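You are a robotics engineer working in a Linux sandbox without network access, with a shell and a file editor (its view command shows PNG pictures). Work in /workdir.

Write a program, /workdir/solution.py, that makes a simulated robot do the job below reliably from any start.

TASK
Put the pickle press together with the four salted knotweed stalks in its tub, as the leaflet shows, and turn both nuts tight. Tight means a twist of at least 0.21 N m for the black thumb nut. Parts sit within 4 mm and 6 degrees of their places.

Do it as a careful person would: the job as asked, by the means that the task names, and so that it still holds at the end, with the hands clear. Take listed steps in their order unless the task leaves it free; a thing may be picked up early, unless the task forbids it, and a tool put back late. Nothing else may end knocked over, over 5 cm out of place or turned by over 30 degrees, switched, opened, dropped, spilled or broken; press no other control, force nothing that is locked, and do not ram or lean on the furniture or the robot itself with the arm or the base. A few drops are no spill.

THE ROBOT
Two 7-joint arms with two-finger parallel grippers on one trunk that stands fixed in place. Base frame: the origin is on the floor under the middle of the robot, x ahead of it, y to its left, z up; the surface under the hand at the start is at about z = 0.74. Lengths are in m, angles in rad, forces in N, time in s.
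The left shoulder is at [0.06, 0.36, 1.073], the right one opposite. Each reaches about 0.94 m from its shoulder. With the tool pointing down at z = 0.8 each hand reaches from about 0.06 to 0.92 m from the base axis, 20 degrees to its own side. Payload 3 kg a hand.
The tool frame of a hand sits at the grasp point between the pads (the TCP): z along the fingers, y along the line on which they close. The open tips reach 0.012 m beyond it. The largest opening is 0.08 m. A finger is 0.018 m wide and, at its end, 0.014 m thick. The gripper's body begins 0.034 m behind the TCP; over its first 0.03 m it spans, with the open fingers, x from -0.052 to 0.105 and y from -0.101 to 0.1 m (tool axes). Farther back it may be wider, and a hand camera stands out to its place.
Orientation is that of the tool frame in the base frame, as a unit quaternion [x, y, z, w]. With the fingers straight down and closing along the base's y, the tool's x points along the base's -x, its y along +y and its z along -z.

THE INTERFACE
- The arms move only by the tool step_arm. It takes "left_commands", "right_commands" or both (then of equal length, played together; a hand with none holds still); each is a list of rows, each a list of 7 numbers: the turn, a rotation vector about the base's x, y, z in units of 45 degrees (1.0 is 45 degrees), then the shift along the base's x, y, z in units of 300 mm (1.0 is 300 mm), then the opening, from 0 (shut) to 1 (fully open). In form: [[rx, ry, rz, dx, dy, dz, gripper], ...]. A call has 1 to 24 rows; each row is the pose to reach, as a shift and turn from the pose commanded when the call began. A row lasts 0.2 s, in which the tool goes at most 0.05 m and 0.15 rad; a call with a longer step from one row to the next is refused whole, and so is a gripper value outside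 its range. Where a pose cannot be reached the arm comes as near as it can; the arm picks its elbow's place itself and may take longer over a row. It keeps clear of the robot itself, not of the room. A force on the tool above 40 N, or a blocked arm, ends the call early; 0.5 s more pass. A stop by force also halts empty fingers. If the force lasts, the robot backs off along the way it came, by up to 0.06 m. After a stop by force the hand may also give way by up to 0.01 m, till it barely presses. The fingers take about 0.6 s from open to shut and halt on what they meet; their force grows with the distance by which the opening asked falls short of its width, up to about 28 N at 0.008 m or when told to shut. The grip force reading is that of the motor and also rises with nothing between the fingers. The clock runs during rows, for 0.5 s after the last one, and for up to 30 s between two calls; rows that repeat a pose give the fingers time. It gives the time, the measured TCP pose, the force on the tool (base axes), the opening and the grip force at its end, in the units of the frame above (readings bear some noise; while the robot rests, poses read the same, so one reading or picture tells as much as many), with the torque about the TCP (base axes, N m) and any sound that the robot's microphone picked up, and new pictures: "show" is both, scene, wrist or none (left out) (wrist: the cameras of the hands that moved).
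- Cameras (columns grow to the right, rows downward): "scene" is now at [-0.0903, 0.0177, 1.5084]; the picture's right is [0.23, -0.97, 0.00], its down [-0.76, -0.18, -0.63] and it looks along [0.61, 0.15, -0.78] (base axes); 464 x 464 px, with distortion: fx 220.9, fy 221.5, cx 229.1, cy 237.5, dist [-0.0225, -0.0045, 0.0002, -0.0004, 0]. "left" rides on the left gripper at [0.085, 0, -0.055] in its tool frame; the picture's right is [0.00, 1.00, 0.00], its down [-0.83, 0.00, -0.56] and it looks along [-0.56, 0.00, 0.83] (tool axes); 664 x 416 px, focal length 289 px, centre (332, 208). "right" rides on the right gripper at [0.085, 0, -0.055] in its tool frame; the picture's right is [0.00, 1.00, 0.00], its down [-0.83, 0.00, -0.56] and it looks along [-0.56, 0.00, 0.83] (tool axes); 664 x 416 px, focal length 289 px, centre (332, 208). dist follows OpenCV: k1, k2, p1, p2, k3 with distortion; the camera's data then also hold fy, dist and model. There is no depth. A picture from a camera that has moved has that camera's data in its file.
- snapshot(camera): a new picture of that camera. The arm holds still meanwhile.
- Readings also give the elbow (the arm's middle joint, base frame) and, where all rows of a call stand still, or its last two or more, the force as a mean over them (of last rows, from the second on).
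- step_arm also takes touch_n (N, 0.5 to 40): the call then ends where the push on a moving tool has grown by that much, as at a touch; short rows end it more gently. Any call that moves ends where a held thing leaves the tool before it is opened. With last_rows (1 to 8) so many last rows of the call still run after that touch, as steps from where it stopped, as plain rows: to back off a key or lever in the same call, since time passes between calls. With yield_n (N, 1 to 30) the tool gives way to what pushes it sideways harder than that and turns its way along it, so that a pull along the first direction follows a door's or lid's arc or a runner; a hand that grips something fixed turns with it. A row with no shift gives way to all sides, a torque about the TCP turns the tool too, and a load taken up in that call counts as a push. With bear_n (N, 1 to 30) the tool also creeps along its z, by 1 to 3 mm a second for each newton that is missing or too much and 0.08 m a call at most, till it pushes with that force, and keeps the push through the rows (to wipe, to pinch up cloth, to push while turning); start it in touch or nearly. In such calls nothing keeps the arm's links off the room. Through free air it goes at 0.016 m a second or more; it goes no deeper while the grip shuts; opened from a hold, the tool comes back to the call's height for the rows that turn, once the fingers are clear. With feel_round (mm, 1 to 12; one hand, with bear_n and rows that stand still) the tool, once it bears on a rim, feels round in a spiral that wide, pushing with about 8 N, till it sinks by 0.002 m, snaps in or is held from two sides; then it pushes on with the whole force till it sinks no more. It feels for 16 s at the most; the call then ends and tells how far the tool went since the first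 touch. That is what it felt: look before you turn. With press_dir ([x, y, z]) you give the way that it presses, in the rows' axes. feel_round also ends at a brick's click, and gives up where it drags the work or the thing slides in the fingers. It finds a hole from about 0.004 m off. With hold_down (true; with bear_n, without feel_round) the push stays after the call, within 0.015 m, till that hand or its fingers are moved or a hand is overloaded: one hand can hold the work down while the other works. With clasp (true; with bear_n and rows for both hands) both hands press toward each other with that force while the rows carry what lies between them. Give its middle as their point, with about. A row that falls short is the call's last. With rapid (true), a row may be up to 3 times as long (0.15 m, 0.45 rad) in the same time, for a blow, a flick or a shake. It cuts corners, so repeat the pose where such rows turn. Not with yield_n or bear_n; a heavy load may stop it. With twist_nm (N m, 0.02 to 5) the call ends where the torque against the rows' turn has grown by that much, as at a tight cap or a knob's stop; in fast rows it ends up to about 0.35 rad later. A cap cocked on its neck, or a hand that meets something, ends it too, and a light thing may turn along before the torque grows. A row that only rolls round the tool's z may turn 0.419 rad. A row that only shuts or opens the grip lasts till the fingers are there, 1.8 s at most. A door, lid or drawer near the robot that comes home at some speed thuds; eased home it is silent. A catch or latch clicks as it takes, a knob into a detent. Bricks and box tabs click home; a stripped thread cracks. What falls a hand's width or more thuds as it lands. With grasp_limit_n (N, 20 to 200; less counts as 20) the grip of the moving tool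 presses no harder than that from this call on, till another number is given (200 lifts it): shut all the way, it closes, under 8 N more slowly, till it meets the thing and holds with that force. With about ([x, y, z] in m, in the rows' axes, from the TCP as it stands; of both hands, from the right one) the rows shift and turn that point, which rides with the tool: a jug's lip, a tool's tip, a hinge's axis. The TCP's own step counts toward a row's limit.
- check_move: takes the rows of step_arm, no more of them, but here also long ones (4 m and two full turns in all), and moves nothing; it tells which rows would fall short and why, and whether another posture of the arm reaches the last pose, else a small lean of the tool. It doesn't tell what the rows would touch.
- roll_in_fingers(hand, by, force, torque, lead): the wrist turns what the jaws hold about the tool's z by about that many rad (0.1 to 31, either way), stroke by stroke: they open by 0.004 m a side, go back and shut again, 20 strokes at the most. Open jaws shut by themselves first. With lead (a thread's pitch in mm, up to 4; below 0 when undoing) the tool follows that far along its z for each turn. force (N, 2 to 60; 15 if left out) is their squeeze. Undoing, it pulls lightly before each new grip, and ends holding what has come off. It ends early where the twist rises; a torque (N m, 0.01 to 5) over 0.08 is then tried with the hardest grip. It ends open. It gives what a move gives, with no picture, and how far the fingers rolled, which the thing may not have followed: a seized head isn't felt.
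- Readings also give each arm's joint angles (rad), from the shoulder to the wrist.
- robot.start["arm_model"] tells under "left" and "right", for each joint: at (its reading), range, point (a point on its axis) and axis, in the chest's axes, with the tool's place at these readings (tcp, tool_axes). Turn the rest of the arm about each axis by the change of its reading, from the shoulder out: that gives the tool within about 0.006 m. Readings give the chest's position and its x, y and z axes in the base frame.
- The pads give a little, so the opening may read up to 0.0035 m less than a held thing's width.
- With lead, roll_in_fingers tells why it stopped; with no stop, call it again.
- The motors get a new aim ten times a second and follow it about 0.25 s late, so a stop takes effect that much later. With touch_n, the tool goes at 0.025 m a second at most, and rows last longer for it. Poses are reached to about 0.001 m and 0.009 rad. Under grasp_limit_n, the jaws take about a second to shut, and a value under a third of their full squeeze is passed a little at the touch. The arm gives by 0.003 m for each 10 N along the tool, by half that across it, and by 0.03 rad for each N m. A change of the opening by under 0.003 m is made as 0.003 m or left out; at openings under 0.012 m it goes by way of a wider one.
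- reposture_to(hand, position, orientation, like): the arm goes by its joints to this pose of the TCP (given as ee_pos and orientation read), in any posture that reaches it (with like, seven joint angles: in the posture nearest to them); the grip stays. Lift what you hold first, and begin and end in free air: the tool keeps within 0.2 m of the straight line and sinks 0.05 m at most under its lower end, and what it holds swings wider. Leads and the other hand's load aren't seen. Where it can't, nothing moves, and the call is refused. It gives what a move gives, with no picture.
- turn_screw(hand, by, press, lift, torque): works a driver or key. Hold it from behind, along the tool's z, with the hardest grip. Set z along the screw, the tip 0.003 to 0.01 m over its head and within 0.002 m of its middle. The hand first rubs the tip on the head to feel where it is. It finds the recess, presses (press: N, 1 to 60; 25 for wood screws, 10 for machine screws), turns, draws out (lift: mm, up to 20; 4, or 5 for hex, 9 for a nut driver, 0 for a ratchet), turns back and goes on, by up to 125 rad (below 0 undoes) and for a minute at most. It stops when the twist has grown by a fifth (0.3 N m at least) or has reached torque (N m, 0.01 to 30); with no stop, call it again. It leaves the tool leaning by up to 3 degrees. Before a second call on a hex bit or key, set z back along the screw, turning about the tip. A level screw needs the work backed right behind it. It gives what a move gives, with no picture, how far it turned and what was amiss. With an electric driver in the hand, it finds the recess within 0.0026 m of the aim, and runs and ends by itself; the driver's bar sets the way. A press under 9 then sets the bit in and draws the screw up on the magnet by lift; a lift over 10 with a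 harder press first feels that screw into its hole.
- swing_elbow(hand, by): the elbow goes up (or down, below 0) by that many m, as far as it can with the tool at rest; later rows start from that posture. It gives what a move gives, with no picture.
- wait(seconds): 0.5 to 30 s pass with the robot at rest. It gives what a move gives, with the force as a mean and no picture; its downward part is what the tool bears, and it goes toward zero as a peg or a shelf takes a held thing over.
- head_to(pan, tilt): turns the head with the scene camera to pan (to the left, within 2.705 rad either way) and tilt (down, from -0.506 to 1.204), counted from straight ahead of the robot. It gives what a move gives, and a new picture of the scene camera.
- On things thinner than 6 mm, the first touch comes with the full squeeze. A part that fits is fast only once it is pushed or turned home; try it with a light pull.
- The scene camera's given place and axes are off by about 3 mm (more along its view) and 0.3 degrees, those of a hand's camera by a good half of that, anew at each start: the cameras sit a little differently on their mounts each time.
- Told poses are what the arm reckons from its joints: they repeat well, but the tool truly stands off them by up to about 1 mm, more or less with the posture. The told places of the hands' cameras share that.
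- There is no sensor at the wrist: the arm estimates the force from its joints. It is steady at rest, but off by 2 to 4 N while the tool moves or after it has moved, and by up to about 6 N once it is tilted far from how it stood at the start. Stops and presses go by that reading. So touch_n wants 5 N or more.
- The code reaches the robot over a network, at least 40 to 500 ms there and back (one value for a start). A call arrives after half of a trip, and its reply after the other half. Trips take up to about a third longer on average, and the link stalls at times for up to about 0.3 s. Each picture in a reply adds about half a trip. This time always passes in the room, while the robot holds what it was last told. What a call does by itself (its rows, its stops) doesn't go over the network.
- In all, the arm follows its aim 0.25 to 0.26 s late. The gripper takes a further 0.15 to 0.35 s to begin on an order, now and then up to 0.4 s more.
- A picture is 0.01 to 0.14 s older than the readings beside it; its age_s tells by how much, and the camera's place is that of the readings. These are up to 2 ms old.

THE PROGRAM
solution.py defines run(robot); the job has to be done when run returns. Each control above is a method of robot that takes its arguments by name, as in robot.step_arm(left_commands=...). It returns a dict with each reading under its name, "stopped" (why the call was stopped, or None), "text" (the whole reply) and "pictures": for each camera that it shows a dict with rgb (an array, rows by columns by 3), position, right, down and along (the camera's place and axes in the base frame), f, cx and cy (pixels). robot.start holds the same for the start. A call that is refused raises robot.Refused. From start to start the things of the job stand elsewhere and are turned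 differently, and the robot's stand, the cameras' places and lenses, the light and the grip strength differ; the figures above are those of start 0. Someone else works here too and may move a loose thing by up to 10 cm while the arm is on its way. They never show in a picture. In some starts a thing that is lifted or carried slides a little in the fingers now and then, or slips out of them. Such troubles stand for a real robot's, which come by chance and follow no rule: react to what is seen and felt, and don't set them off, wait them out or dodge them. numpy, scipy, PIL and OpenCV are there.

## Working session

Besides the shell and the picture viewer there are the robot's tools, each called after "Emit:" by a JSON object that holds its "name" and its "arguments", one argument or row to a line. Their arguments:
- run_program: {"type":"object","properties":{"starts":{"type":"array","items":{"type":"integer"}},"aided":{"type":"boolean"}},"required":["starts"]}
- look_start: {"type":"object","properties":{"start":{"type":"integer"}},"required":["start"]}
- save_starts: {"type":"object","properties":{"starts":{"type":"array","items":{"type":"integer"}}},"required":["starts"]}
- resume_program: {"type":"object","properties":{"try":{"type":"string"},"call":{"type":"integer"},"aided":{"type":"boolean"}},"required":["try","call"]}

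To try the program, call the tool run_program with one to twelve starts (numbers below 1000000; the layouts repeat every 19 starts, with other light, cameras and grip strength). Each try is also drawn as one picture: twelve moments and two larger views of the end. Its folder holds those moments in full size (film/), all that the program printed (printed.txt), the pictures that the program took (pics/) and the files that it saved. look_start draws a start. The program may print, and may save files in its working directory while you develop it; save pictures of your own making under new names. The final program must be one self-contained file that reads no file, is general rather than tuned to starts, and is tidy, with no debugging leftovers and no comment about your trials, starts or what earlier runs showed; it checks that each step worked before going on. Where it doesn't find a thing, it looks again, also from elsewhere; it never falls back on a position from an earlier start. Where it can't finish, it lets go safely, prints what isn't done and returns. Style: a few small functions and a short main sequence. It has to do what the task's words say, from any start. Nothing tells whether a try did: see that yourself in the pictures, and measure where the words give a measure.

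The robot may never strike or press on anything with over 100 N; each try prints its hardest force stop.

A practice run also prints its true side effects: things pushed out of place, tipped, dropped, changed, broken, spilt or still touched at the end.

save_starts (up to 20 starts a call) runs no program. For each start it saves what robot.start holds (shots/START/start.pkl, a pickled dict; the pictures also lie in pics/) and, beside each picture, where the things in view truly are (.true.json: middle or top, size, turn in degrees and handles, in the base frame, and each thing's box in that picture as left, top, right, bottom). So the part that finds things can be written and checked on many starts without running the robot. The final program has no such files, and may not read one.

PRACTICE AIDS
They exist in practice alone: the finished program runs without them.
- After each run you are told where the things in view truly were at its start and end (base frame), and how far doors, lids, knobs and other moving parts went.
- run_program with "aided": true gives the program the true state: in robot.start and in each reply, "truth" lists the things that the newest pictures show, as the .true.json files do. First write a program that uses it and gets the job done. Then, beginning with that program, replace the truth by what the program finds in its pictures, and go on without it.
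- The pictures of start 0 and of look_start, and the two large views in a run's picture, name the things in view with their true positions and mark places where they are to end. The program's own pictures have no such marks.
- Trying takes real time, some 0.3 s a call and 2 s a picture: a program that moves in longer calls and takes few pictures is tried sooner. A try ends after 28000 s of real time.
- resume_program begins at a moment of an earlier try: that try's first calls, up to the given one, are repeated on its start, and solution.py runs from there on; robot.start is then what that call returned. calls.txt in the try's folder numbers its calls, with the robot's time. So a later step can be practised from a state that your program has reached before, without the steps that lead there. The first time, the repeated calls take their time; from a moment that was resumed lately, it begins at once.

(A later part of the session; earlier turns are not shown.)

```bash
cd /workdir && cat src/c_vision.py
```

```text
# ---------------------------------------------------------------- seeing

MOUNT = shift(0.085, 0, -0.055) @ turn(-np.arctan2(85, 125) * Y) @ turn(90 * DEG * Z)
AREA, CELL = ((0.2, 0.9), (-0.6, 0.6)), 3 * MM
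TABLETOP = box((0, 1500), both(1500), (-200, 0)).at(shift(z=TABLE))


@dataclass(eq=False)
class Thing:
    model: Model
    pose: np.ndarray
    spread: np.ndarray = None          # covariance of its shift and turn, in the base's axes
    match: float = 0.0                 # the share of its edges that the pictures showed

    @property
    def solids(self):
        return self.model.solids.at(self.pose)


def spread_of(shifts, turns, axes=np.eye(4), lever=(0, 0, 0)):
    """A covariance from deviations in mm and degrees along a pose's axes, for a point on a lever."""
    deviations = np.r_[np.ones(3) * shifts * MM, np.ones(3) * turns * DEG]
    rotate = np.kron(np.eye(2), axes[:3, :3])
    rotate[:3, 3:] = np.cross(axes[:3, :3].T, lever).T
    return rotate @ np.diag(deviations ** 2) @ rotate.T


def sample(image, pixels):
    flat = pixels.reshape(-1, pixels.shape[-2], 2).astype(np.float32)
    out = cv2.remap(image, flat, None, cv2.INTER_LINEAR, borderMode=cv2.BORDER_REPLICATE)
    return out.reshape(pixels.shape[:-1] + image.shape[2:])


def balanced(rgb):
    """Redness, yellowness and lightness, measured from the prevailing grey of the table."""
    log = np.log(cv2.GaussianBlur(rgb, (0, 0), 1.0) + 4)
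    colour = log @ np.array([[1, 0, 1 / 3], [-1.55, 1, 1 / 3], [0.55, -1, 1 / 3]], np.float32)
    some = colour[::4, ::4].reshape(-1, 3)
    grey = np.array([0, 0.03, np.percentile(some[:, 2], 65)])
    for width in (0.12, 0.08, 0.06, 0.05, 0.05):
        weight = np.exp(-0.5 * (((some - grey) / (0.6 * width, width, 0.4)) ** 2).sum(1))
        grey = weight @ some / weight.sum()
    return np.moveaxis(colour - grey.astype(np.float32), -1, 0)


class View:
    """A picture of a hand camera that truly sits at `mount` on its tool."""

    def __init__(self, picture, opening, mount):
        told = shift(*picture["position"])
        told[:3, :3] = Rotation.from_matrix(np.array([picture[k] for k in ("right", "down", "along")]).T).as_matrix()
        self.tool = told @ inv(MOUNT)
        self.pose = self.tool @ mount
        self.eye = self.pose[:3, 3]
        self.focus, self.centre = picture["f"], np.array([picture["cx"], picture["cy"]]) - 0.5
        self.fingers = fingers(opening).at(self.tool)
        rgb = np.asarray(picture["rgb"], np.float32)
        self.shape = np.array(rgb.shape[1::-1])
        self.colour = balanced(rgb)
        self.image = cv2.GaussianBlur(rgb, (0, 0), 0.7)

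    def project(self, points):
        local = (points - self.eye) @ self.pose[:3, :3]
        return self.centre + self.focus * local[..., :2] / np.maximum(local[..., 2:], 1e-3)

    def holds(self, pixels, margin=4):
        return ((pixels > margin) & (pixels < self.shape - margin)).all(-1)

    def cue(self, model, solids):
        """Per pixel, how well its colour suits the model, and a 1; zeros where the fingers or these boxes cover it."""
        mask = np.pad(np.ones(self.shape[::-1] - 12, np.float32), 6)
        corners = np.array(list(itertools.product((-1, 1), repeat=3)))
        covers = union(self.fingers, *solids)
        for pose, half in zip(covers.pose, covers.half):
            pixels = self.project(apply(pose, corners * (half + 1.5 * MM)))
            cv2.fillConvexPoly(mask, cv2.convexHull(np.clip(pixels, -2e4, 2e4).astype(np.int32)), 0)
        return np.dstack([model.cue(*self.colour) * mask, mask])

    def grain(self):
        """Per pixel, the direction of the edge there at twice its angle; of unit length if the edge is sharp."""
        level = self.image.mean(2, keepdims=True) + 20
        gx, gy = (cv2.Sobel(self.image, -1, *order) / level for order in ((1, 0), (0, 1)))
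        doubled = np.dstack([(gy * gy - gx * gx).mean(2), -2 * (gx * gy).mean(2)])
        return doubled / (np.linalg.norm(doubled, axis=2, keepdims=True) + 0.06)

    def contrast(self, edges, reach):
        """How sharply the colour changes across each edge sample, at half pixels to either side."""
        pixels = self.project(edges[:, :3])
        along = unit(self.project(edges[:, :3] + 0.1 * MM * edges[:, 3:6]) - pixels)
        across = along[:, ::-1] * (1, -1)
        steps = np.arange(-reach - 1, reach + 1.1, 0.5)
        spots = pixels[:, None] + steps[:, None] * across[:, None] + np.arange(-2, 3)[:, None, None, None] * along[:, None]
        profile = sample(self.image, spots).mean(0)
        change = (profile[:, 2:] - profile[:, :-2]) / (profile.mean((1, 2), keepdims=True) + 20)
        light = change.mean(2)
        return across, steps[1:-1], np.sqrt(light ** 2 + 4 * ((change - light[..., None]) ** 2).sum(2))


def outlines(model, edges, eye):
    """The edge samples as seen from this eye, and which of them count: a rounded edge only as an outline,
    and none of a flat thing that is seen edge on."""
    half = model.solids.half[0]
    faces = np.abs(unit(eye)) @ (half.min() / half) > 0.3
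    sight = unit(edges[:, :3] - eye)
    across = np.cross(edges[:, 3:6], sight)
    radius, crest = np.linalg.norm(edges[:, 6:], axis=1), (unit(across) * edges[:, 6:]).sum(-1)
    shows = (np.abs(crest) >= np.sqrt(0.5) * radius) & (np.linalg.norm(across, axis=-1) > 0.3) & faces
    return edges[:, :3] + unit(across) * (radius * np.sign(crest))[..., None], shows


def visible_edges(model, pose, view, others):
    """The model's edge samples, in its own frame, that this view should show."""
    points, keep = outlines(model, model.edges, apply(inv(pose), view.eye))
    edges, points = np.hstack([points, model.edges[:, 3:]]), apply(pose, points)
    keep &= view.holds(view.project(points))
    if keep.any():
        covers = union(view.fingers, *others, *([] if model.clear else [model.solids.at(pose)]))
        keep[keep] = covers.entry(view.eye, points[keep]) >= 1
    return edges[keep]


def strongest(view, edges, reach):
    """For each edge sample: the way across it, and the offset and strength of the likeliest edge there."""
    across, steps, change = view.contrast(edges, reach)
    peak = (change[:, 1:-1] >= change[:, :-2]) & (change[:, 1:-1] > change[:, 2:])
    merit = peak * np.sqrt(change[:, 1:-1]) * np.exp(-(steps[1:-1] / reach) ** 2)
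    best = merit.argmax(1) + 1
    a, b, c = (change[np.arange(len(best)), best + k] for k in (-1, 0, 1))
    offset = steps[best] + 0.25 * np.clip((a - c) / np.minimum(a - 2 * b + c, -1e-9), -1, 1)
    return across, offset, peak.any(1) * ramp(b, 0.01, 0.04)


def pull(thing, pose, view, edges, reach):
    """What one view tells of the pose: normal equations, eased for the view's own errors."""
    world = carried(pose, edges)
    points = world[:, :3]
    across, offset, strength = strongest(view, world, reach)
    nudged = view.project(points + 1e-5 * np.eye(3)[:, None]) - view.project(points)
    slope = (nudged * across).sum(2).T / 1e-5
    slope = np.hstack([slope, np.cross(points - pose[:3, 3], slope)])
    weighted = slope.T * strength / (1 + (offset / (0.3 * reach)) ** 2) ** 2
    sight = pose[:3, 3] - view.eye
    blur = 0.25 * MM / thing.model.size
    error = spread_of(0.15 + 2 * np.linalg.norm(sight), blur / DEG)
    error[:3, :3] += blur ** 2 * np.outer(sight, sight)
    ease = np.linalg.inv(np.eye(6) + weighted @ slope @ error)
    return ease @ weighted @ slope, ease @ weighted @ offset


def coarse(thing, seen):
    """The pose within the thing's spread whose edges lie best on those of the views."""
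    tables = []
    for view, edges in seen:
        world = carried(thing.pose, edges)
        across, steps, change = view.contrast(world, 30)
        merit = cv2.GaussianBlur(np.sqrt(np.minimum(change, 0.2)), (13, 1), 2.0)
        tables.append((view, world[:, :3], across, merit))
    random = np.random.default_rng(0)
    root = np.linalg.cholesky(thing.spread + 1e-12 * np.eye(6))
    kept = np.zeros((1, 6))
    for width, keep in ((1.2, 12), (0.5, 8), (0.25, 4), (0.12, 1)):
        tried = np.vstack([kept, kept[random.integers(len(kept), size=300)] + width * random.normal(size=(300, 6))])
        change = tried @ root.T
        turns = Rotation.from_rotvec(change[:, 3:]).as_matrix().transpose(0, 2, 1)
        merits = []
        for view, points, across, merit in tables:
            shifted = (points - thing.pose[:3, 3]) @ turns + thing.pose[:3, 3] + change[:, None, :3]
            offset = ((view.project(shifted) - view.project(points)) * across).sum(2)
            merits.append(merit[np.arange(len(points)), np.clip(np.rint(2 * offset) + 61, 0, 122).astype(int)])
        kept = tried[np.argsort(0.002 * (tried ** 2).sum(1) - np.hstack(merits).mean(1))[:keep]]
    change = root @ kept[0]
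    return moved(thing.pose, change[:3], change[3:])


def fit(thing, views, others):
    """The thing with its pose drawn onto the edges in the views, as far as its spread allows."""
    def seen_from(pose):
        pairs = [(view, visible_edges(thing.model, pose, view, others)) for view in views]
        return [(view, edges) for view, edges in pairs if len(edges) >= 12]

    seen = seen_from(thing.pose)
    pose = coarse(thing, seen) if seen else thing.pose
    seen = seen_from(pose)
    if not seen:
        return replace(thing, match=0.0)
    trust = np.linalg.inv(thing.spread)
    for reach in (5, 4, 3, 3, 2.5, 2.5):
        pulls = [pull(thing, pose, view, edges, reach) for view, edges in seen]
        strayed = np.r_[pose[:3, 3] - thing.pose[:3, 3], rotvec(thing.pose, pose)]
        spread = np.linalg.inv(trust + sum(p[0] for p in pulls))
        change = spread @ (sum(p[1] for p in pulls) - trust @ strayed)
        pose = moved(pose, change[:3], change[3:])
    found = [strongest(view, carried(pose, edges), 3) for view, edges in seen]
    match = np.concatenate([strength / (1 + (offset / 1.2) ** 2) for _, offset, strength in found]).mean()
    return Thing(thing.model, pose, (spread + spread.T) / 2, match)


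def best_fit(thing, views, others):
    """Like fit, but it also tries the turns that a nut's lobes or the tub's sides are easily taken for."""
    spins, spread = (0,), thing.spread
    if thing.model is NUT:
        spins, spread = (0, -20, 20), spread + spread_of(0, (0, 0, 10), thing.pose)
    elif thing.model is TUB and spread[5, 5] > (4.5 * DEG) ** 2:
        spins = 0, 90
    tries = [Thing(thing.model, thing.pose @ turn(a * DEG * Z), spread) for a in spins]
    return max((fit(t, views, others) for t in tries), key=lambda t: t.match)


def refit(model, pose, spreads, views, others, margin=0.17):
    """The fit near this pose; each wider spread must better the narrower ones by the margin."""
    best = None
    for spread in spreads:
        if not best or best.match < 0.8:
            tried = best_fit(Thing(model, pose, spread), views, others)
            best = tried if not best or tried.match > best.match + margin else best
    return best


def spots(model, stances, views, things, level=4 * MM):
    """Where the model's colour patterns show in the views, so high over the table, as (score, pose)."""
    xs, ys = (np.arange(low - 0.2, high + 0.2, CELL) for low, high in AREA)
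    cells = np.stack(np.meshgrid(xs, ys, [TABLE + level], indexing="ij"), -1)[:, :, 0]
    cues = [(view, view.cue(model, [t.solids for t in things if t.model in (LEAFLET, model)])) for view in views]

    @lru_cache(None)
    def plan(z):
        total = sum(sample(cue, view.project(cells + z * Z)) for view, cue in cues)
        return np.dstack([total[..., 0] / np.maximum(total[..., 1], 0.5), np.minimum(total[..., 1], 1)])

    rim = int(0.2 / CELL)
    found = []
    for rank, (stance, marks, turns) in enumerate(stances):
        scores = []
        for yaw in turns:
            sums = np.zeros((2, len(xs) - 2 * rim, len(ys) - 2 * rim, 2), np.float32)
            for (x, y, z), weight in zip(apply(turn(yaw * Z), marks[:, :3]), marks[:, 3]):
                i, j = np.clip(np.rint(np.array([x, y]) / CELL).astype(int) + rim, 0, 2 * rim)
                sums[int(weight < 0)] += np.float32(abs(weight)) * plan(round(z, 3))[i:i + sums.shape[1], j:j + sums.shape[2]]
            means = sums[..., 0] / np.maximum(sums[..., 1], 0.01)
            scores.append((means[0] - means[1]) * ramp(sums[..., 1].min(0), 0.3, 0.8))
        scores = np.array(scores)
        best = scores.max(0)
        for i, j in np.argwhere((best == cv2.dilate(best, np.ones((9, 9)))) & (best > 0.2)):
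            where = shift(*cells[i + rim, j + rim]) @ turn(turns[scores[:, i, j].argmax()] * Z)
            found.append((np.tanh(1.5 * best[i, j]) * 0.92 ** rank, where @ stance))
    return sorted(found, key=lambda spot: -spot[0])


def heights(points, ground):
    """How high the ground is under each of these points."""
    above = points * (1, 1, 0) + (TABLE + 0.03) * Z
    return TABLE + 0.03 - 0.1 * ground.entry(above, above - 0.1 * Z) + 0.25 * MM


def lowest_rest(points, middle, ground):
    """The rise and the two tilts that bring these points to rest on the ground with their middle lowest."""
    tops = heights(points, ground)
    if np.ptp(tops) < MM:
        return tops.max() - points[:, 2].min(), 0, 0
    x, y, _ = (points - middle).T
    lifts = np.c_[np.ones(len(x)), y, -x]
    return linprog((1, 0, 0), -lifts, points[:, 2] - tops, bounds=[both(1), both(0.25), both(0.25)]).x


def resting(model, pose, things):
    """The thing about at this spot, as it would rest on the table, the boards and the base."""
    points = apply(pose, model.solids.skin(0.3 * model.size))
    points = points[points[:, 2] < points[:, 2].min() + 12 * MM]
    slabs = [t.solids.first() for t in things if t.model in (BOARD, TRAY, BASE) and not model.large]
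    rests = np.array([lowest_rest(points + slip, pose[:3, 3] + slip, union(TABLETOP, *slabs))
                      for slip in 4 * MM * np.array([X, Y, -X, -Y])])
    tilts = np.c_[rests[:, 1:], np.zeros(4)]
    changes = np.c_[np.outer(rests[:, 0], Z), tilts - np.outer(tilts @ pose[:3, 2], pose[:3, 2])]
    wide, tilt = 4 + 60 * model.size, 2 if tilts.any() else 0.5
    spread = spread_of((wide, wide, 0.4 + 0.4 * tilt), (tilt, tilt, 5)) + np.cov(changes.T)
    return Thing(model, moved(pose, *changes.mean(0).reshape(2, 3)), spread)


def overlap(a, b):
    """Whether two things would reach well into one another."""
    core = replace(a.solids, half=np.maximum(a.solids.half - 4 * MM, 1e-4))
    solids = b.solids.first() if b.model is BASE else b.solids
    return solids.distance(core.skin(0.3 * a.model.size)).min() < 0


def likeness(model, poses, views, maps):
    """For each of many poses, how well the model's edges and colour pattern agree with the views' maps."""
    stance, marks, _ = model.stances[model in (SLEEVE, NUT)]
    edges, marks = (np.random.default_rng(0).permutation(rows)[:50] for rows in (model.edges, marks))
    along = shown = colours = 0
    for view, image in zip(views, maps):
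        points, shows = outlines(model, edges, (view.eye - poses[:, None, :3, 3]) @ poses[:, :3, :3])
        pixels, ahead = (view.project(apply_each(poses, points + step * edges[:, 3:6])) for step in (0, 0.1 * MM))
        (dx, dy), seen = unit(ahead - pixels).T, sample(image, pixels).T * shows.T
        along += (seen[0] * (dx * dx - dy * dy) + seen[1] * 2 * dx * dy).mean(0)
        shown += seen[3].mean(0)
        colours += sample(image, view.project(apply_each(poses, apply(inv(stance), marks[:, :3]))))[..., 2:]
    inside, outside = (colours[:, k, 0].sum(1) / (colours[:, k, 1].sum(1) + 2) for k in (marks[:, 3] > 0, marks[:, 3] < 0))
    return (along / (shown + 0.7) + 0.02) * (np.tanh(1.5 * np.maximum(inside - outside, 0)) + 0.3 * ramp(inside, 0, 1))


def hunt(model, views, things, seeds):
    """The best fit near these poses, however it leans: a crowd of poses is scattered and thinned out by turns."""
    random, poses = np.random.default_rng(0), np.array(seeds)
    cues = [view.cue(model, [t.solids for t in things if t.model is model]) for view in views]
    maps = [np.dstack([view.grain() * cue[..., 1:], cue]).astype(np.float32) for view, cue in zip(views, cues)]
    body, ground = random.permutation(model.solids.skin(0.15 * model.size))[:24], union(TABLETOP, *(t.solids for t in things))
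    ups = np.array([stance[2, :3] for stance, _, _ in model.stances + model.rare])
    for wide, brood in zip((20, 8, 6, 4, 3, 2, 1.5), (min(3000, 25000 // len(seeds)), *[25] * 6)):
        poses = np.repeat(poses, brood, 0)
        change = wide * random.normal(size=(len(poses), 6)) * (np.arange(len(poses)) % brood > 0)[:, None]
        poses[:, :3, :3] = Rotation.from_rotvec(1.25 * DEG * change[:, 3:]).as_matrix() @ poses[:, :3, :3]
        poses[:, :3, 3] += change[:, :3] * MM
        room = ground.near(poses[:, :3, 3], 0.1).distance(np.vstack(apply_each(poses, body))).reshape(len(poses), -1).min(1)
        rests = (np.abs(room - 4 * MM) < (6 + wide) * MM) & ((poses[:, 2, :3] @ ups.T).max(1) > 0.6)
        blurred = [cv2.GaussianBlur(image, (0, 0), min(0.7 + 0.4 * wide, 4)) for image in maps]
        poses = poses[np.argsort(-likeness(model, poses, views, blurred) + ~rests)]
        niches = np.c_[poses[:, :3, 3] / ((6 + wide) * MM), poses[:, :2, 2] / 0.25].round()
        poses = poses[np.sort(np.unique(niches, axis=0, return_index=True)[1])[:int(min(wide ** 2 * 2, 200))]]
    others = [t.solids for t in things if not t.model.clear]
    return max((best_fit(Thing(model, pose, spread_of(3, 4)), views, others) for pose in poses), key=lambda t: t.match)


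def detect(model, views, things, count):
    """Up to so many further things of this model that lie about, the surest first."""
    others = [t.solids for t in things if not t.model.clear]
    alike = [t for t in things if t.model.cue is model.cue]
    guesses = ((score, resting(model, pose, things)) for score, pose in spots(model, model.stances, views, things))
    guesses = ((score, guess) for score, guess in guesses if not any(overlap(guess, t) for t in alike))
    fitted = []
    for score, guess in itertools.islice(guesses, count * len(model.stances) + 3):
        thing = best_fit(guess, views, others)
        fitted.append((thing.match * score, thing))
    parts = [t for t in things if not t.model.large and not model.large]
    found = []
    for merit, thing in sorted(fitted, key=lambda pair: -pair[0]):
        if merit > 0.4 and not any(overlap(thing, other) for other in alike + parts + found):
            found.append(thing)
    return found[:count]


def propped(thing, views, things):
    """The part as found, unless it fits clearly better when leaning on something."""
    leaning = hunt(thing.model, views, things, [thing.pose]) if thing.match < 0.78 else thing
    return leaning if leaning.match > thing.match + 0.07 else thing


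def fallen(model, views, things):
    """A part of this model that has come down on other things, if the views show one."""
    seeds = [pose for stance, level in itertools.product(model.stances + model.rare, (4, 40, 75))
             for _, pose in spots(model, [stance], views, things, level * MM)[:8]]
    thing = seeds and hunt(model, views, things, seeds)
    return thing if thing and thing.match > 0.55 else None


def calibrate(pictures):
    """Where a hand's camera truly sits, from how it sees the open fingers."""
    view = View({**pictures[0], "rgb": np.mean([p["rgb"] for p in pictures], 0)}, 1.0, MOUNT)
    pads = fit(Thing(PADS, view.tool, spread_of(2, 0.15)), [view], [])
    return inv(pads.pose) @ view.pose
```

```bash
cd /workdir && cat src/d_plan.py src/e_job.py
```

```text
# ---------------------------------------------------------------- parts and grips

DOWN = turn(180 * DEG * Y)
OPEN, PITCH = 80 * MM, 1.25 * MM
UPPER_ARM, FOREARM = 0.3266, 0.3928
HAND = union(box(both(22), both(102), (-105, -34)), cylinder(33, (-105, -60)),
             box((-52, 0), both(17), (-81, -46)), box((0, 107), both(23), (-85, -50)))
WRIST = union(cylinder(50, (-290, -105)), box(both(45), both(90), (-160, -125)))


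@dataclass(eq=False)
class Grip:
    pose: np.ndarray                   # the tool's pose in the part's frame
    width: float                       # what the jaws read when they hold it
    opening: float
    cost: float


def grips(width, opening, tips, headings, pitches=(0, -12, 12, -25, 25), cost=0.0, frame=np.eye(4)):
    """Grips from above with the fingertips down to these points (mm); the first of each are preferred."""
    out = []
    for (i, tip), (j, yaw), pitch in itertools.product(enumerate(tips), enumerate(headings), pitches):
        above = 12 * np.cos(pitch * DEG) + 9 * abs(np.sin(pitch * DEG))
        pose = shift(*(tip + above * Z) * MM) @ turn(yaw * DEG * Z) @ DOWN @ turn(pitch * DEG * Y)
        out.append(Grip(frame @ pose, width * MM, opening * MM, cost + 0.4 * (i > 0) + 0.4 * j + abs(pitch) / 40))
    return out


@dataclass(eq=False)
class Part:
    model: Model
    seats: list                        # its places, in the frame of the press's base
    alike: list                        # turns that leave it as it is
    grips: list
    depth: float                       # how far above its seat it begins to engage
    rim: tuple = ()                    # the half sizes (mm) of the rim that it goes into
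    fall: float = 0.0                  # how far above its seat it may be let go
    aside: float = 0.0                 # how far aside it has to be held for the press to show
    rests: tuple = ()                  # poses to put it down in where it cannot be put down in its first stance


def seats(z, xs=(0,), lying=np.eye(4)):
    return [shift(x * MM, 0, z * MM) @ lying for x in xs]


def spins(step, ends=(np.eye(4),)):
    return [turn(a * Z) @ end for a in yaws(360, step) for end in ends]


EITHER_END = np.eye(4), DOWN
STEPS = (
    Part(TUB, seats(19.6), spins(180), grips(2.8, 28, [(x, 48.6, 25) for x in (0, -22, 22)], (0, 180)),
         7.8 * MM, (61.3, 51.2)),
    Part(GRID, seats(23.4), spins(180),
         grips(6.4, 12, [(0, 30, 5.5)], (90, -90), (0,))
         + grips(6.4, 12, [(0, 26, 5.5)], (90, -90), (-12, 12, -25, 25, -42, 42))
         + grips(6.4, 12, [(52, y, 5.5) for y in (0, -28, 28)], (90,), (0, -25, 25), 4),
         41.4 * MM, (57, 47)),
    Part(STALK, seats(36, (39, 13, -13, -39), turn(90 * DEG * Z) @ LYING), spins(15, EITHER_END),
         grips(70, 80, [(0, 0, 0), (0, 0, 2.5)], (90,), (0,), frame=inv(LYING))
         + grips(15, 26, [(x, 0, -5) for x in (0, -27, 27)], (0,), (0, -12, 12, -25, 25, 42), 2, inv(LYING)),
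         42 * MM, fall=48 * MM),
    Part(PLATE, seats(45), spins(180), grips(23.6, 44, [(x, 0, 20) for x in (0, -16, 16)], (0,)),
         19.8 * MM, (57, 47), aside=80 * MM),
    Part(SLEEVE, seats(50.3, both(ROD_X)), spins(30, EITHER_END),
         grips(19, 38, [(0, 0, 20.5)], (0,))
         + grips(19, 32, [(x, 0, -7) for x in (18, 6, -4, -18)], (0,), (42, 50, 0, -20, 20), frame=inv(LYING))
         + grips(60, 76, [(0, 0, -5)], (90,), (0, -25, 25), 2, inv(LYING)),
         96 * MM, fall=10 * MM, rests=(SLEEVE.stances[1][0],)),
    Part(BAR, seats(81.1), spins(180), grips(31.6, 46, [(x, 0, 3.8) for x in (0, -25, 25)], (0,)),
         35 * MM, aside=80 * MM),
    Part(NUT, seats(104.8, both(ROD_X)), spins(60),
         grips(28.1, 46, [(0, 0, 6)], (90,)) + grips(32.2, 46, [(0, 0, 6)], (0,), (0, -25, 25, -38, 38), 1)
         + grips(32.2, 46, [(0, 0, -14.5)], (0,), (-30,), 1, DOWN),
         11 * MM, rests=(KEELED, shift(z=45 * MM) @ turn(72 * DEG * Y))),
)
PARTS = {part.model: part for part in STEPS}


@lru_cache(None)
def hand_points(opening, fine):
    steps = (3, 6, 15) if fine else (20, 20, 25)
    return np.vstack([s.skin(step * MM) for s, step in zip((fingers(opening), HAND, WRIST), steps)])


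def clearance(tools, opening, solids):
    """The least distance between the hand, in any of these poses, and the solids."""
    return min(solids.near(apply(tool, hand_points(opening, False)), 25 * MM)
               .distance(apply(tool, hand_points(opening, True))).min() for tool in tools)


def crowding(tool, opening, solids):
    """The cost of bringing the hand so near to things on its way to this pose and from it."""
    room = clearance([tool], opening, solids)
    if room > 0.8 * MM:
        way = [raised(tool, 12 * MM), raised(tool, 40 * MM), backed(tool, 25 * MM), backed(tool, 60 * MM)]
        room = min(room, clearance(way, opening, solids))
    return max(0.0, 3 * MM / room - 0.5) if room > 0.8 * MM else np.inf


def release(tool, opening, solids, fall):
    """How far above this pose the hand has room to let go, and what that costs."""
    lifts = np.arange(0, fall + MM / 4, MM / 2)
    lift = lifts[bisect(lifts[:-1], False, key=lambda by: clearance([raised(tool, by)], opening, solids) > 2 * MM)]
    return lift, lift / 0.03 + crowding(raised(tool, lift), opening, solids)


def cheapest(ranked, extra):
    """Of these (cost, pose), in rising order, the one that is cheapest with its extra cost."""
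    best = np.inf, None
    for cost, pose in ranked[:10]:
        if cost < best[0]:
            best = min(best, (cost + extra(pose), pose), key=lambda pair: pair[0])
    return best


# ---------------------------------------------------------------- arms

def screwed(pose, by):
    return moved(pose, PITCH * by / (2 * np.pi) * Z, by * Z)


class Trouble(Exception):
    """Something did not go as it should."""


@dataclass(eq=False)
class Held:
    part: Part
    pose: np.ndarray                   # in the tool's frame
    width: float
    opening: float                     # how far the jaws open to let it go


class Arm:
    """One arm with its hand camera."""

    def __init__(self, robot, readings, side):
        self.robot, self.readings, self.side = robot, readings, side
        self.sign = 1 if side == "left" else -1
        self.shoulder = np.array(readings["chest position"]) + (0.06, 0.36 * self.sign, 0)
        self.rest = shift(0.41, 0.09 + 0.51 * self.sign, 1.05) @ DOWN
        self.opening, self.mount, self.held = OPEN, None, None
        self.shunned = []              # poses at which a grip has failed

    @property
    def pose(self):
        pose = shift(*self.readings[self.side + "_ee_pos"])
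        pose[:3, :3] = Rotation.from_quat(self.readings[self.side + "_orientation"]).as_matrix()
        return pose

    @property
    def width(self):
        return self.readings[self.side + "_gripper_width"]

    @property
    def parked(self):
        return gap(self.pose, self.rest) < 0.03

    def stretch(self, tool):
        """From the shoulder to the middle of the wrist."""
        axis = tool[:3, 2]
        flange = tool[:3, 3] - 0.207 * axis - self.shoulder
        out = flange * (1, 1, 0)
        out -= (out @ axis) * axis
        return flange - 0.088 * out / np.sqrt(out @ out)

    def easy_yaw(self, tool):
        """The hand's yaw at this place with the last joint in the middle of its range."""
        x, y, _ = self.stretch(tool)
        return np.arctan2(y, x) - self.sign * 45 * DEG

    def yaw(self, tool):
        """The hand's yaw, counted the way round that the last joint can turn."""
        easy = self.easy_yaw(tool)
        return easy + wrap(np.arctan2(-tool[1, 0] - tool[0, 1], tool[1, 1] - tool[0, 0]) - easy)

    def strain(self, tool, yaw_now):
        """The cost of a pose that leans, or that lies near the limits of the arm."""
        x, y, z = self.stretch(tool)
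        near, far, yaw = math.hypot(x, y), math.hypot(x, y, z), self.yaw(tool)
        wound = abs(yaw - self.easy_yaw(tool))
        if near < 0.212 or far > 0.69 or wound > 150 * DEG:
            return np.inf
        forearm = math.atan2(near, z) + math.acos((FOREARM ** 2 + far ** 2 - UPPER_ARM ** 2) / (2 * FOREARM * far))
        bend = 2.93 - forearm - math.atan2((tool[0, 2] * x + tool[1, 2] * y) / near, -tool[2, 2])
        if bend < -0.5:
            return np.inf
        limits = (0.235 - near) / 0.02, (far - 0.53) / 0.1, (-0.3 - bend) / 0.15
        failed = sum(gap(tool, other) < 12 * MM and np.abs(tool - other).max() < 0.15 for other in self.shunned)
        return ((math.acos(min(1, -tool[2, 2])) / 0.45) ** 2 + sum(max(0, limit) ** 2 for limit in limits)
                + (wound / 3) ** 4 + 0.1 * abs(yaw - yaw_now) + 1.5 * failed)

    def ranked(self, poses, grip, steepest):
        """Those poses of a part in which this arm can hold it so, as (cost, pose) in rising order."""
        tools, yaw_now = np.reshape(poses, (-1, 4, 4)) @ grip.pose, self.yaw(self.pose)
        costs = [(self.strain(tool, yaw_now), pose) for tool, pose in zip(tools, poses) if -tool[2, 2] > np.cos(steepest)]
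        return sorted((pair for pair in costs if pair[0] < np.inf), key=lambda pair: pair[0])

    def path(self, a, b):
        """Poses from a to b, a row apart, that keep off the shoulder and within the last joint's range."""
        ends = np.array([[*p[:3, 3], self.yaw(p), *rotvec(turn(self.yaw(p) * Z) @ DOWN, p)] for p in (a, b)])
        swing = abs(ends[1, 3] - ends[0, 3]) + np.linalg.norm(ends[1, 4:] - ends[0, 4:])
        nearest = min(0.225, *(np.hypot(*self.stretch(p)[:2]) for p in (a, b)))
        poses = []
        for state in np.linspace(*ends, int(max(gap(a, b) / 0.042, swing / 0.14)) + 2)[1:]:
            pose = shift(*state[:3]) @ turn(state[4:]) @ turn(state[3] * Z) @ DOWN
            out = self.stretch(pose) * (1, 1, 0)
            poses.append(moved(pose, max(0, nearest - np.linalg.norm(out)) * unit(out)))
        return poses

    def rows(self, poses):
        start, turned, rows = self.pose, np.zeros(3), []
        for pose in poses:
            short = rotvec(start, pose)
            turned = min(short, short - 2 * np.pi * unit(short), key=lambda v: np.linalg.norm(v - turned))
            rows.append([*turned / (45 * DEG), *(pose[:3, 3] - start[:3, 3]) / 0.3, self.opening / OPEN])
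        return {self.side + "_commands": np.array(rows).tolist()}

    def play(self, poses, **options):
        """One call of step_arm; tells why it was stopped, if it was."""
        self.readings.update(self.robot.step_arm(**self.rows(poses), **options))
        if self.held and self.width < 0.4 * self.held.width:
            lost, self.held = self.held, None
            raise Trouble(f"the {lost.part.model.name} slipped out of the fingers")
        return self.readings["stopped"]

    def reaches(self, *stations):
        poses = []
        for a, b in itertools.pairwise([self.pose, *stations]):
            poses += self.path(a, b)[::-9][::-1]
        return "fall short" not in self.robot.check_move(**self.rows(poses[:24]))["text"]

    def go(self, target):
        """Move through free air."""
        for _ in range(4):
            poses = self.path(self.pose, target)
            if self.play(poses[:24]):
                raise Trouble(f"the {self.side} arm was stopped: {self.readings['stopped']}")
            if len(poses) <= 24:
                return

    def settle(self, target, within=0.6 * MM):
        """Move through free air, and correct what is then amiss."""
        for _ in range(2):
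            if gap(self.pose, target) > within or np.linalg.norm(rotvec(self.pose, target)) > within / 0.07:
                self.go(target)
        if gap(self.pose, target) > 5 * MM:
            raise Trouble(f"the {self.side} arm does not get where it should")

    def feel(self, target):
        """Move until something is touched; tells how much of the way is left."""
        for _ in range(3):
            before = self.pose
            stopped = self.play(self.path(before, target)[:24], touch_n=8)
            if not stopped or apart(self.pose, target) < 3.5 * MM or apart(self.pose, before) < 1.5 * MM:
                break
        return gap(self.pose, target)

    def roll(self, by, **options):
        """Turn about the vertical, rising or sinking as a nut on its rod; tells why it was stopped, if it was."""
        angles = np.linspace(0, by, int(abs(by) / (23 * DEG)) + 2)[1:]
        return self.play([screwed(self.pose, a) for a in angles], **options)

    def twist(self, by, **options):
        """The torque against a small clockwise turn."""
        self.roll(-by, **options)
        return self.readings[self.side + "_wrist_torque"][2]

    def jaws(self, opening):
        self.opening = opening
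        if self.play([self.pose]):
            self.play([self.pose])

    def picture(self):
        return self.robot.snapshot(camera=self.side)["pictures"][self.side]

    def look(self):
        return View(self.picture(), self.width, self.mount)


# ---------------------------------------------------------------- the bench

FIXTURES = LEAFLET, BOARD, TRAY
COUNTS = {PLATE: 1, BAR: 1, GRID: 1, TUB: 1, STALK: 4, NUT: 2, SLEEVE: 2}
OUTLOOKS = (                           # a camera's x, y to its own side, z, yaw and tilt
    (0.52, 0.25, 1.11, 0, 15), (0.36, 0.25, 1.06, 0, 5), (0.40, 0.37, 1.06, -45, 22), (0.46, 0.14, 1.08, 0, 12))


class Bench:
    """What stands where, and the arms that work there."""

    def __init__(self, robot):
        readings = dict(robot.start)
        self.arms = [Arm(robot, readings, side) for side in ("left", "right")]
        self.base, self.loose, self.seated = None, [], []

    def things(self, but=None):
        return [t for t in [self.base, *self.loose, *self.seated] if t and t is not but]

    def lying(self, model):
        return [t for t in self.loose if t.model is model]

    def missing(self, model):
        return COUNTS[model] - sum(t.model is model for t in self.things())

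    def obstacles(self, arm, but=None):
        resting_hands = [union(HAND, WRIST).at(other.rest) for other in self.arms if other is not arm]
        return union(TABLETOP, *resting_hands, *(t.solids for t in self.things(but)))

    def covers(self, but=None):
        return [t.solids for t in self.things(but) if not t.model.clear]

    def free_seats(self, part):
        lanes = [upright(t.pose, self.base.pose[2, 3]) for t in self.seated if t.model is GRID and part.model is STALK]
        places = [(lanes or [self.base.pose])[0] @ seat for seat in part.seats]
        return [p for p in places if not any(t.model is part.model and gap(t.pose, p) < 0.01 for t in self.seated)]

    def press(self):
        """One model of the base and all that sits on it."""
        load = [(t.model, inv(self.base.pose) @ t.pose) for t in self.seated]
        return replace(BASE, solids=union(BASE.solids, *(model.solids.at(pose) for model, pose in load)),
                       edges=np.vstack([BASE.edges, *(carried(pose, model.edges) for model, pose in load)]))

    def move_base(self, pose):
        if self.base and pose[:3, 0] @ self.base.pose[:3, 0] < 0:
            pose = pose @ turn(180 * DEG * Z)
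        for thing in self.seated:
            thing.pose = pose @ inv(self.base.pose) @ thing.pose
        self.base = Thing(BASE, pose)

    def enter(self, thing):
        """Note a thing as seated if it lies in a place that is due, else as loose; tells which."""
        due = next((part for part in STEPS if self.free_seats(part)), None) if self.base else None
        skin = apply(thing.pose, thing.model.solids.skin(10 * MM))
        for seat in self.free_seats(due) if due and due.model is thing.model else ():
            if thing.model.solids.at(seat).distance(skin).max() < 4 * MM:
                as_seen = {GRID: upright(thing.pose, seat[2, 3]), NUT: shift(*seat[:3, 3]) @ turn(heading(thing.pose) * Z)}
                self.seated.append(Thing(thing.model, as_seen.get(thing.model, seat)))
                return True
        self.loose.append(thing)
        return False

    def travel(self, arm, target):
        """Go up, across and down, no higher than it takes to pass over everything."""
        points = hand_points(arm.held.opening if arm.held else arm.opening, False)
        if arm.held:
            points = np.vstack([points, apply(arm.held.pose, arm.held.part.model.solids.skin(15 * MM))])
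        solids = union(TABLETOP.at(shift(z=0.055)), *(t.solids for t in self.things()))
        start = arm.pose
        for level in max(start[2, 3], target[2, 3]) + np.arange(0, 0.2, 0.015):
            up, over = (raised(p, level - p[2, 3]) for p in (start, target))
            if all(solids.distance(apply(p, points)).min() > 22 * MM for p in [up, *arm.path(up, over)]):
                break
        if gap(start, up) > MM:
            arm.go(up)
        arm.go(over)
        if gap(over, target) > MM:
            arm.go(target)

    def withdraw(self, *arms, but=None):
        for arm in arms or self.arms:
            if arm is not but and not arm.parked:
                self.travel(arm, arm.rest)


def outlook(arm, x, y, z, yaw, tilt):
    """The tool's pose for a view over the table."""
    tool = turn(arm.sign * yaw * DEG * Z) @ turn((34.2 - tilt) * DEG * Y) @ DOWN
    return moved(tool, (x, 0.03 + arm.sign * y, z) - (tool @ MOUNT)[:3, 3])


def survey(bench):
    """Find everything anew with the free hands' cameras; while something is missing, look from further places."""
    pictures = {}
    for arm in sorted(bench.arms, key=lambda arm: arm.parked):
        if arm.held:
            bench.withdraw(arm)
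        else:
            pictures[arm], arm.opening = [], OPEN
    for count, place in enumerate(OUTLOOKS, 1):
        for arm in pictures:
            bench.travel(arm, outlook(arm, *place))
            pictures[arm].append(arm.picture())
        if count > 1 and identify(bench, pictures):
            return
    if not bench.base:
        raise Trouble("the base of the press is nowhere to be seen")


def identify(bench, pictures):
    """Enter what the pictures show (from one hand alone, just the base); tells whether nothing is missing."""
    for arm in pictures:
        if arm.mount is None:
            arm.mount = calibrate(pictures[arm])
    views = [View(picture, OPEN, arm.mount) for arm in pictures for picture in pictures[arm]]
    if len(pictures) < 2:
        return find_base(bench, views)
    bench.loose = [t for t in bench.loose if t.model.large]
    found = [find_fixture(bench, views, model) for model in FIXTURES] + [find_base(bench, views)]
    for thing in [t for t in bench.seated if t.model is bench.seated[-1].model is not NUT]:
        bench.seated.remove(thing)
        check_seat(bench, thing, views)
    find_parts(bench, views, thorough=len(views) == 2 * len(OUTLOOKS))
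    return all(found) and not any(map(bench.missing, COUNTS))


def find_base(bench, views):
    found = detect(bench.press(), views, [t for t in bench.loose if t.model.large], 1)
    if found:
        bench.move_base(found[0].pose)
    return bool(found)


def find_fixture(bench, views, model):
    others = [t for t in bench.loose if t.model is not model]
    bench.loose = others + (detect(model, views, others, 1) or bench.lying(model))
    return bool(bench.lying(model))


def find_parts(bench, views, thorough):
    """Enter the parts that lie about and, if thorough, those that have fallen on other things."""
    for model in filter(bench.missing, COUNTS):
        bench.loose += detect(model, views, bench.things(), bench.missing(model))
    for thing in [t for t in bench.loose if not t.model.large]:
        bench.loose.remove(thing)
        bench.enter(propped(thing, views, bench.things()))
    for model in PARTS if thorough else ():
        while bench.missing(model) and (thing := fallen(model, views, bench.things())):
            bench.enter(thing)


def check_seat(bench, thing, views):
    """Look for a part where it was put, and enter it as it is seen; tells whether it sits."""
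    seen = refit(thing.model, thing.pose, [spread_of(1.5, 1.5), spread_of(4, 5)], views, bench.covers(), 0.05)
    return seen.match > 0.35 and bench.enter(seen)


def check_base(bench, arm, view):
    """Refresh the base's pose from a close view; tells whether it still stands about where it did."""
    covers = [t.solids for t in bench.loose if not t.model.clear]
    if arm.held and not arm.held.part.model.clear:
        covers.append(arm.held.part.model.solids.at(view.tool @ arm.held.pose))
    spreads = [spread_of((wide, wide, 0.6), (0.25, 0.25, turned)) for wide, turned in ((2, 1.5), (8, 4), (1, 0.7))]
    press = refit(bench.press(), upright(bench.base.pose, TABLE), spreads[:2], [view], covers)
    if press.match > 0.45:
        bench.move_base(press.pose)
        covers += [t.solids for t in bench.seated]
        bench.move_base(refit(BASE, upright(press.pose, TABLE), spreads[2:], [view], covers).pose)
    return press.match > 0.45
```

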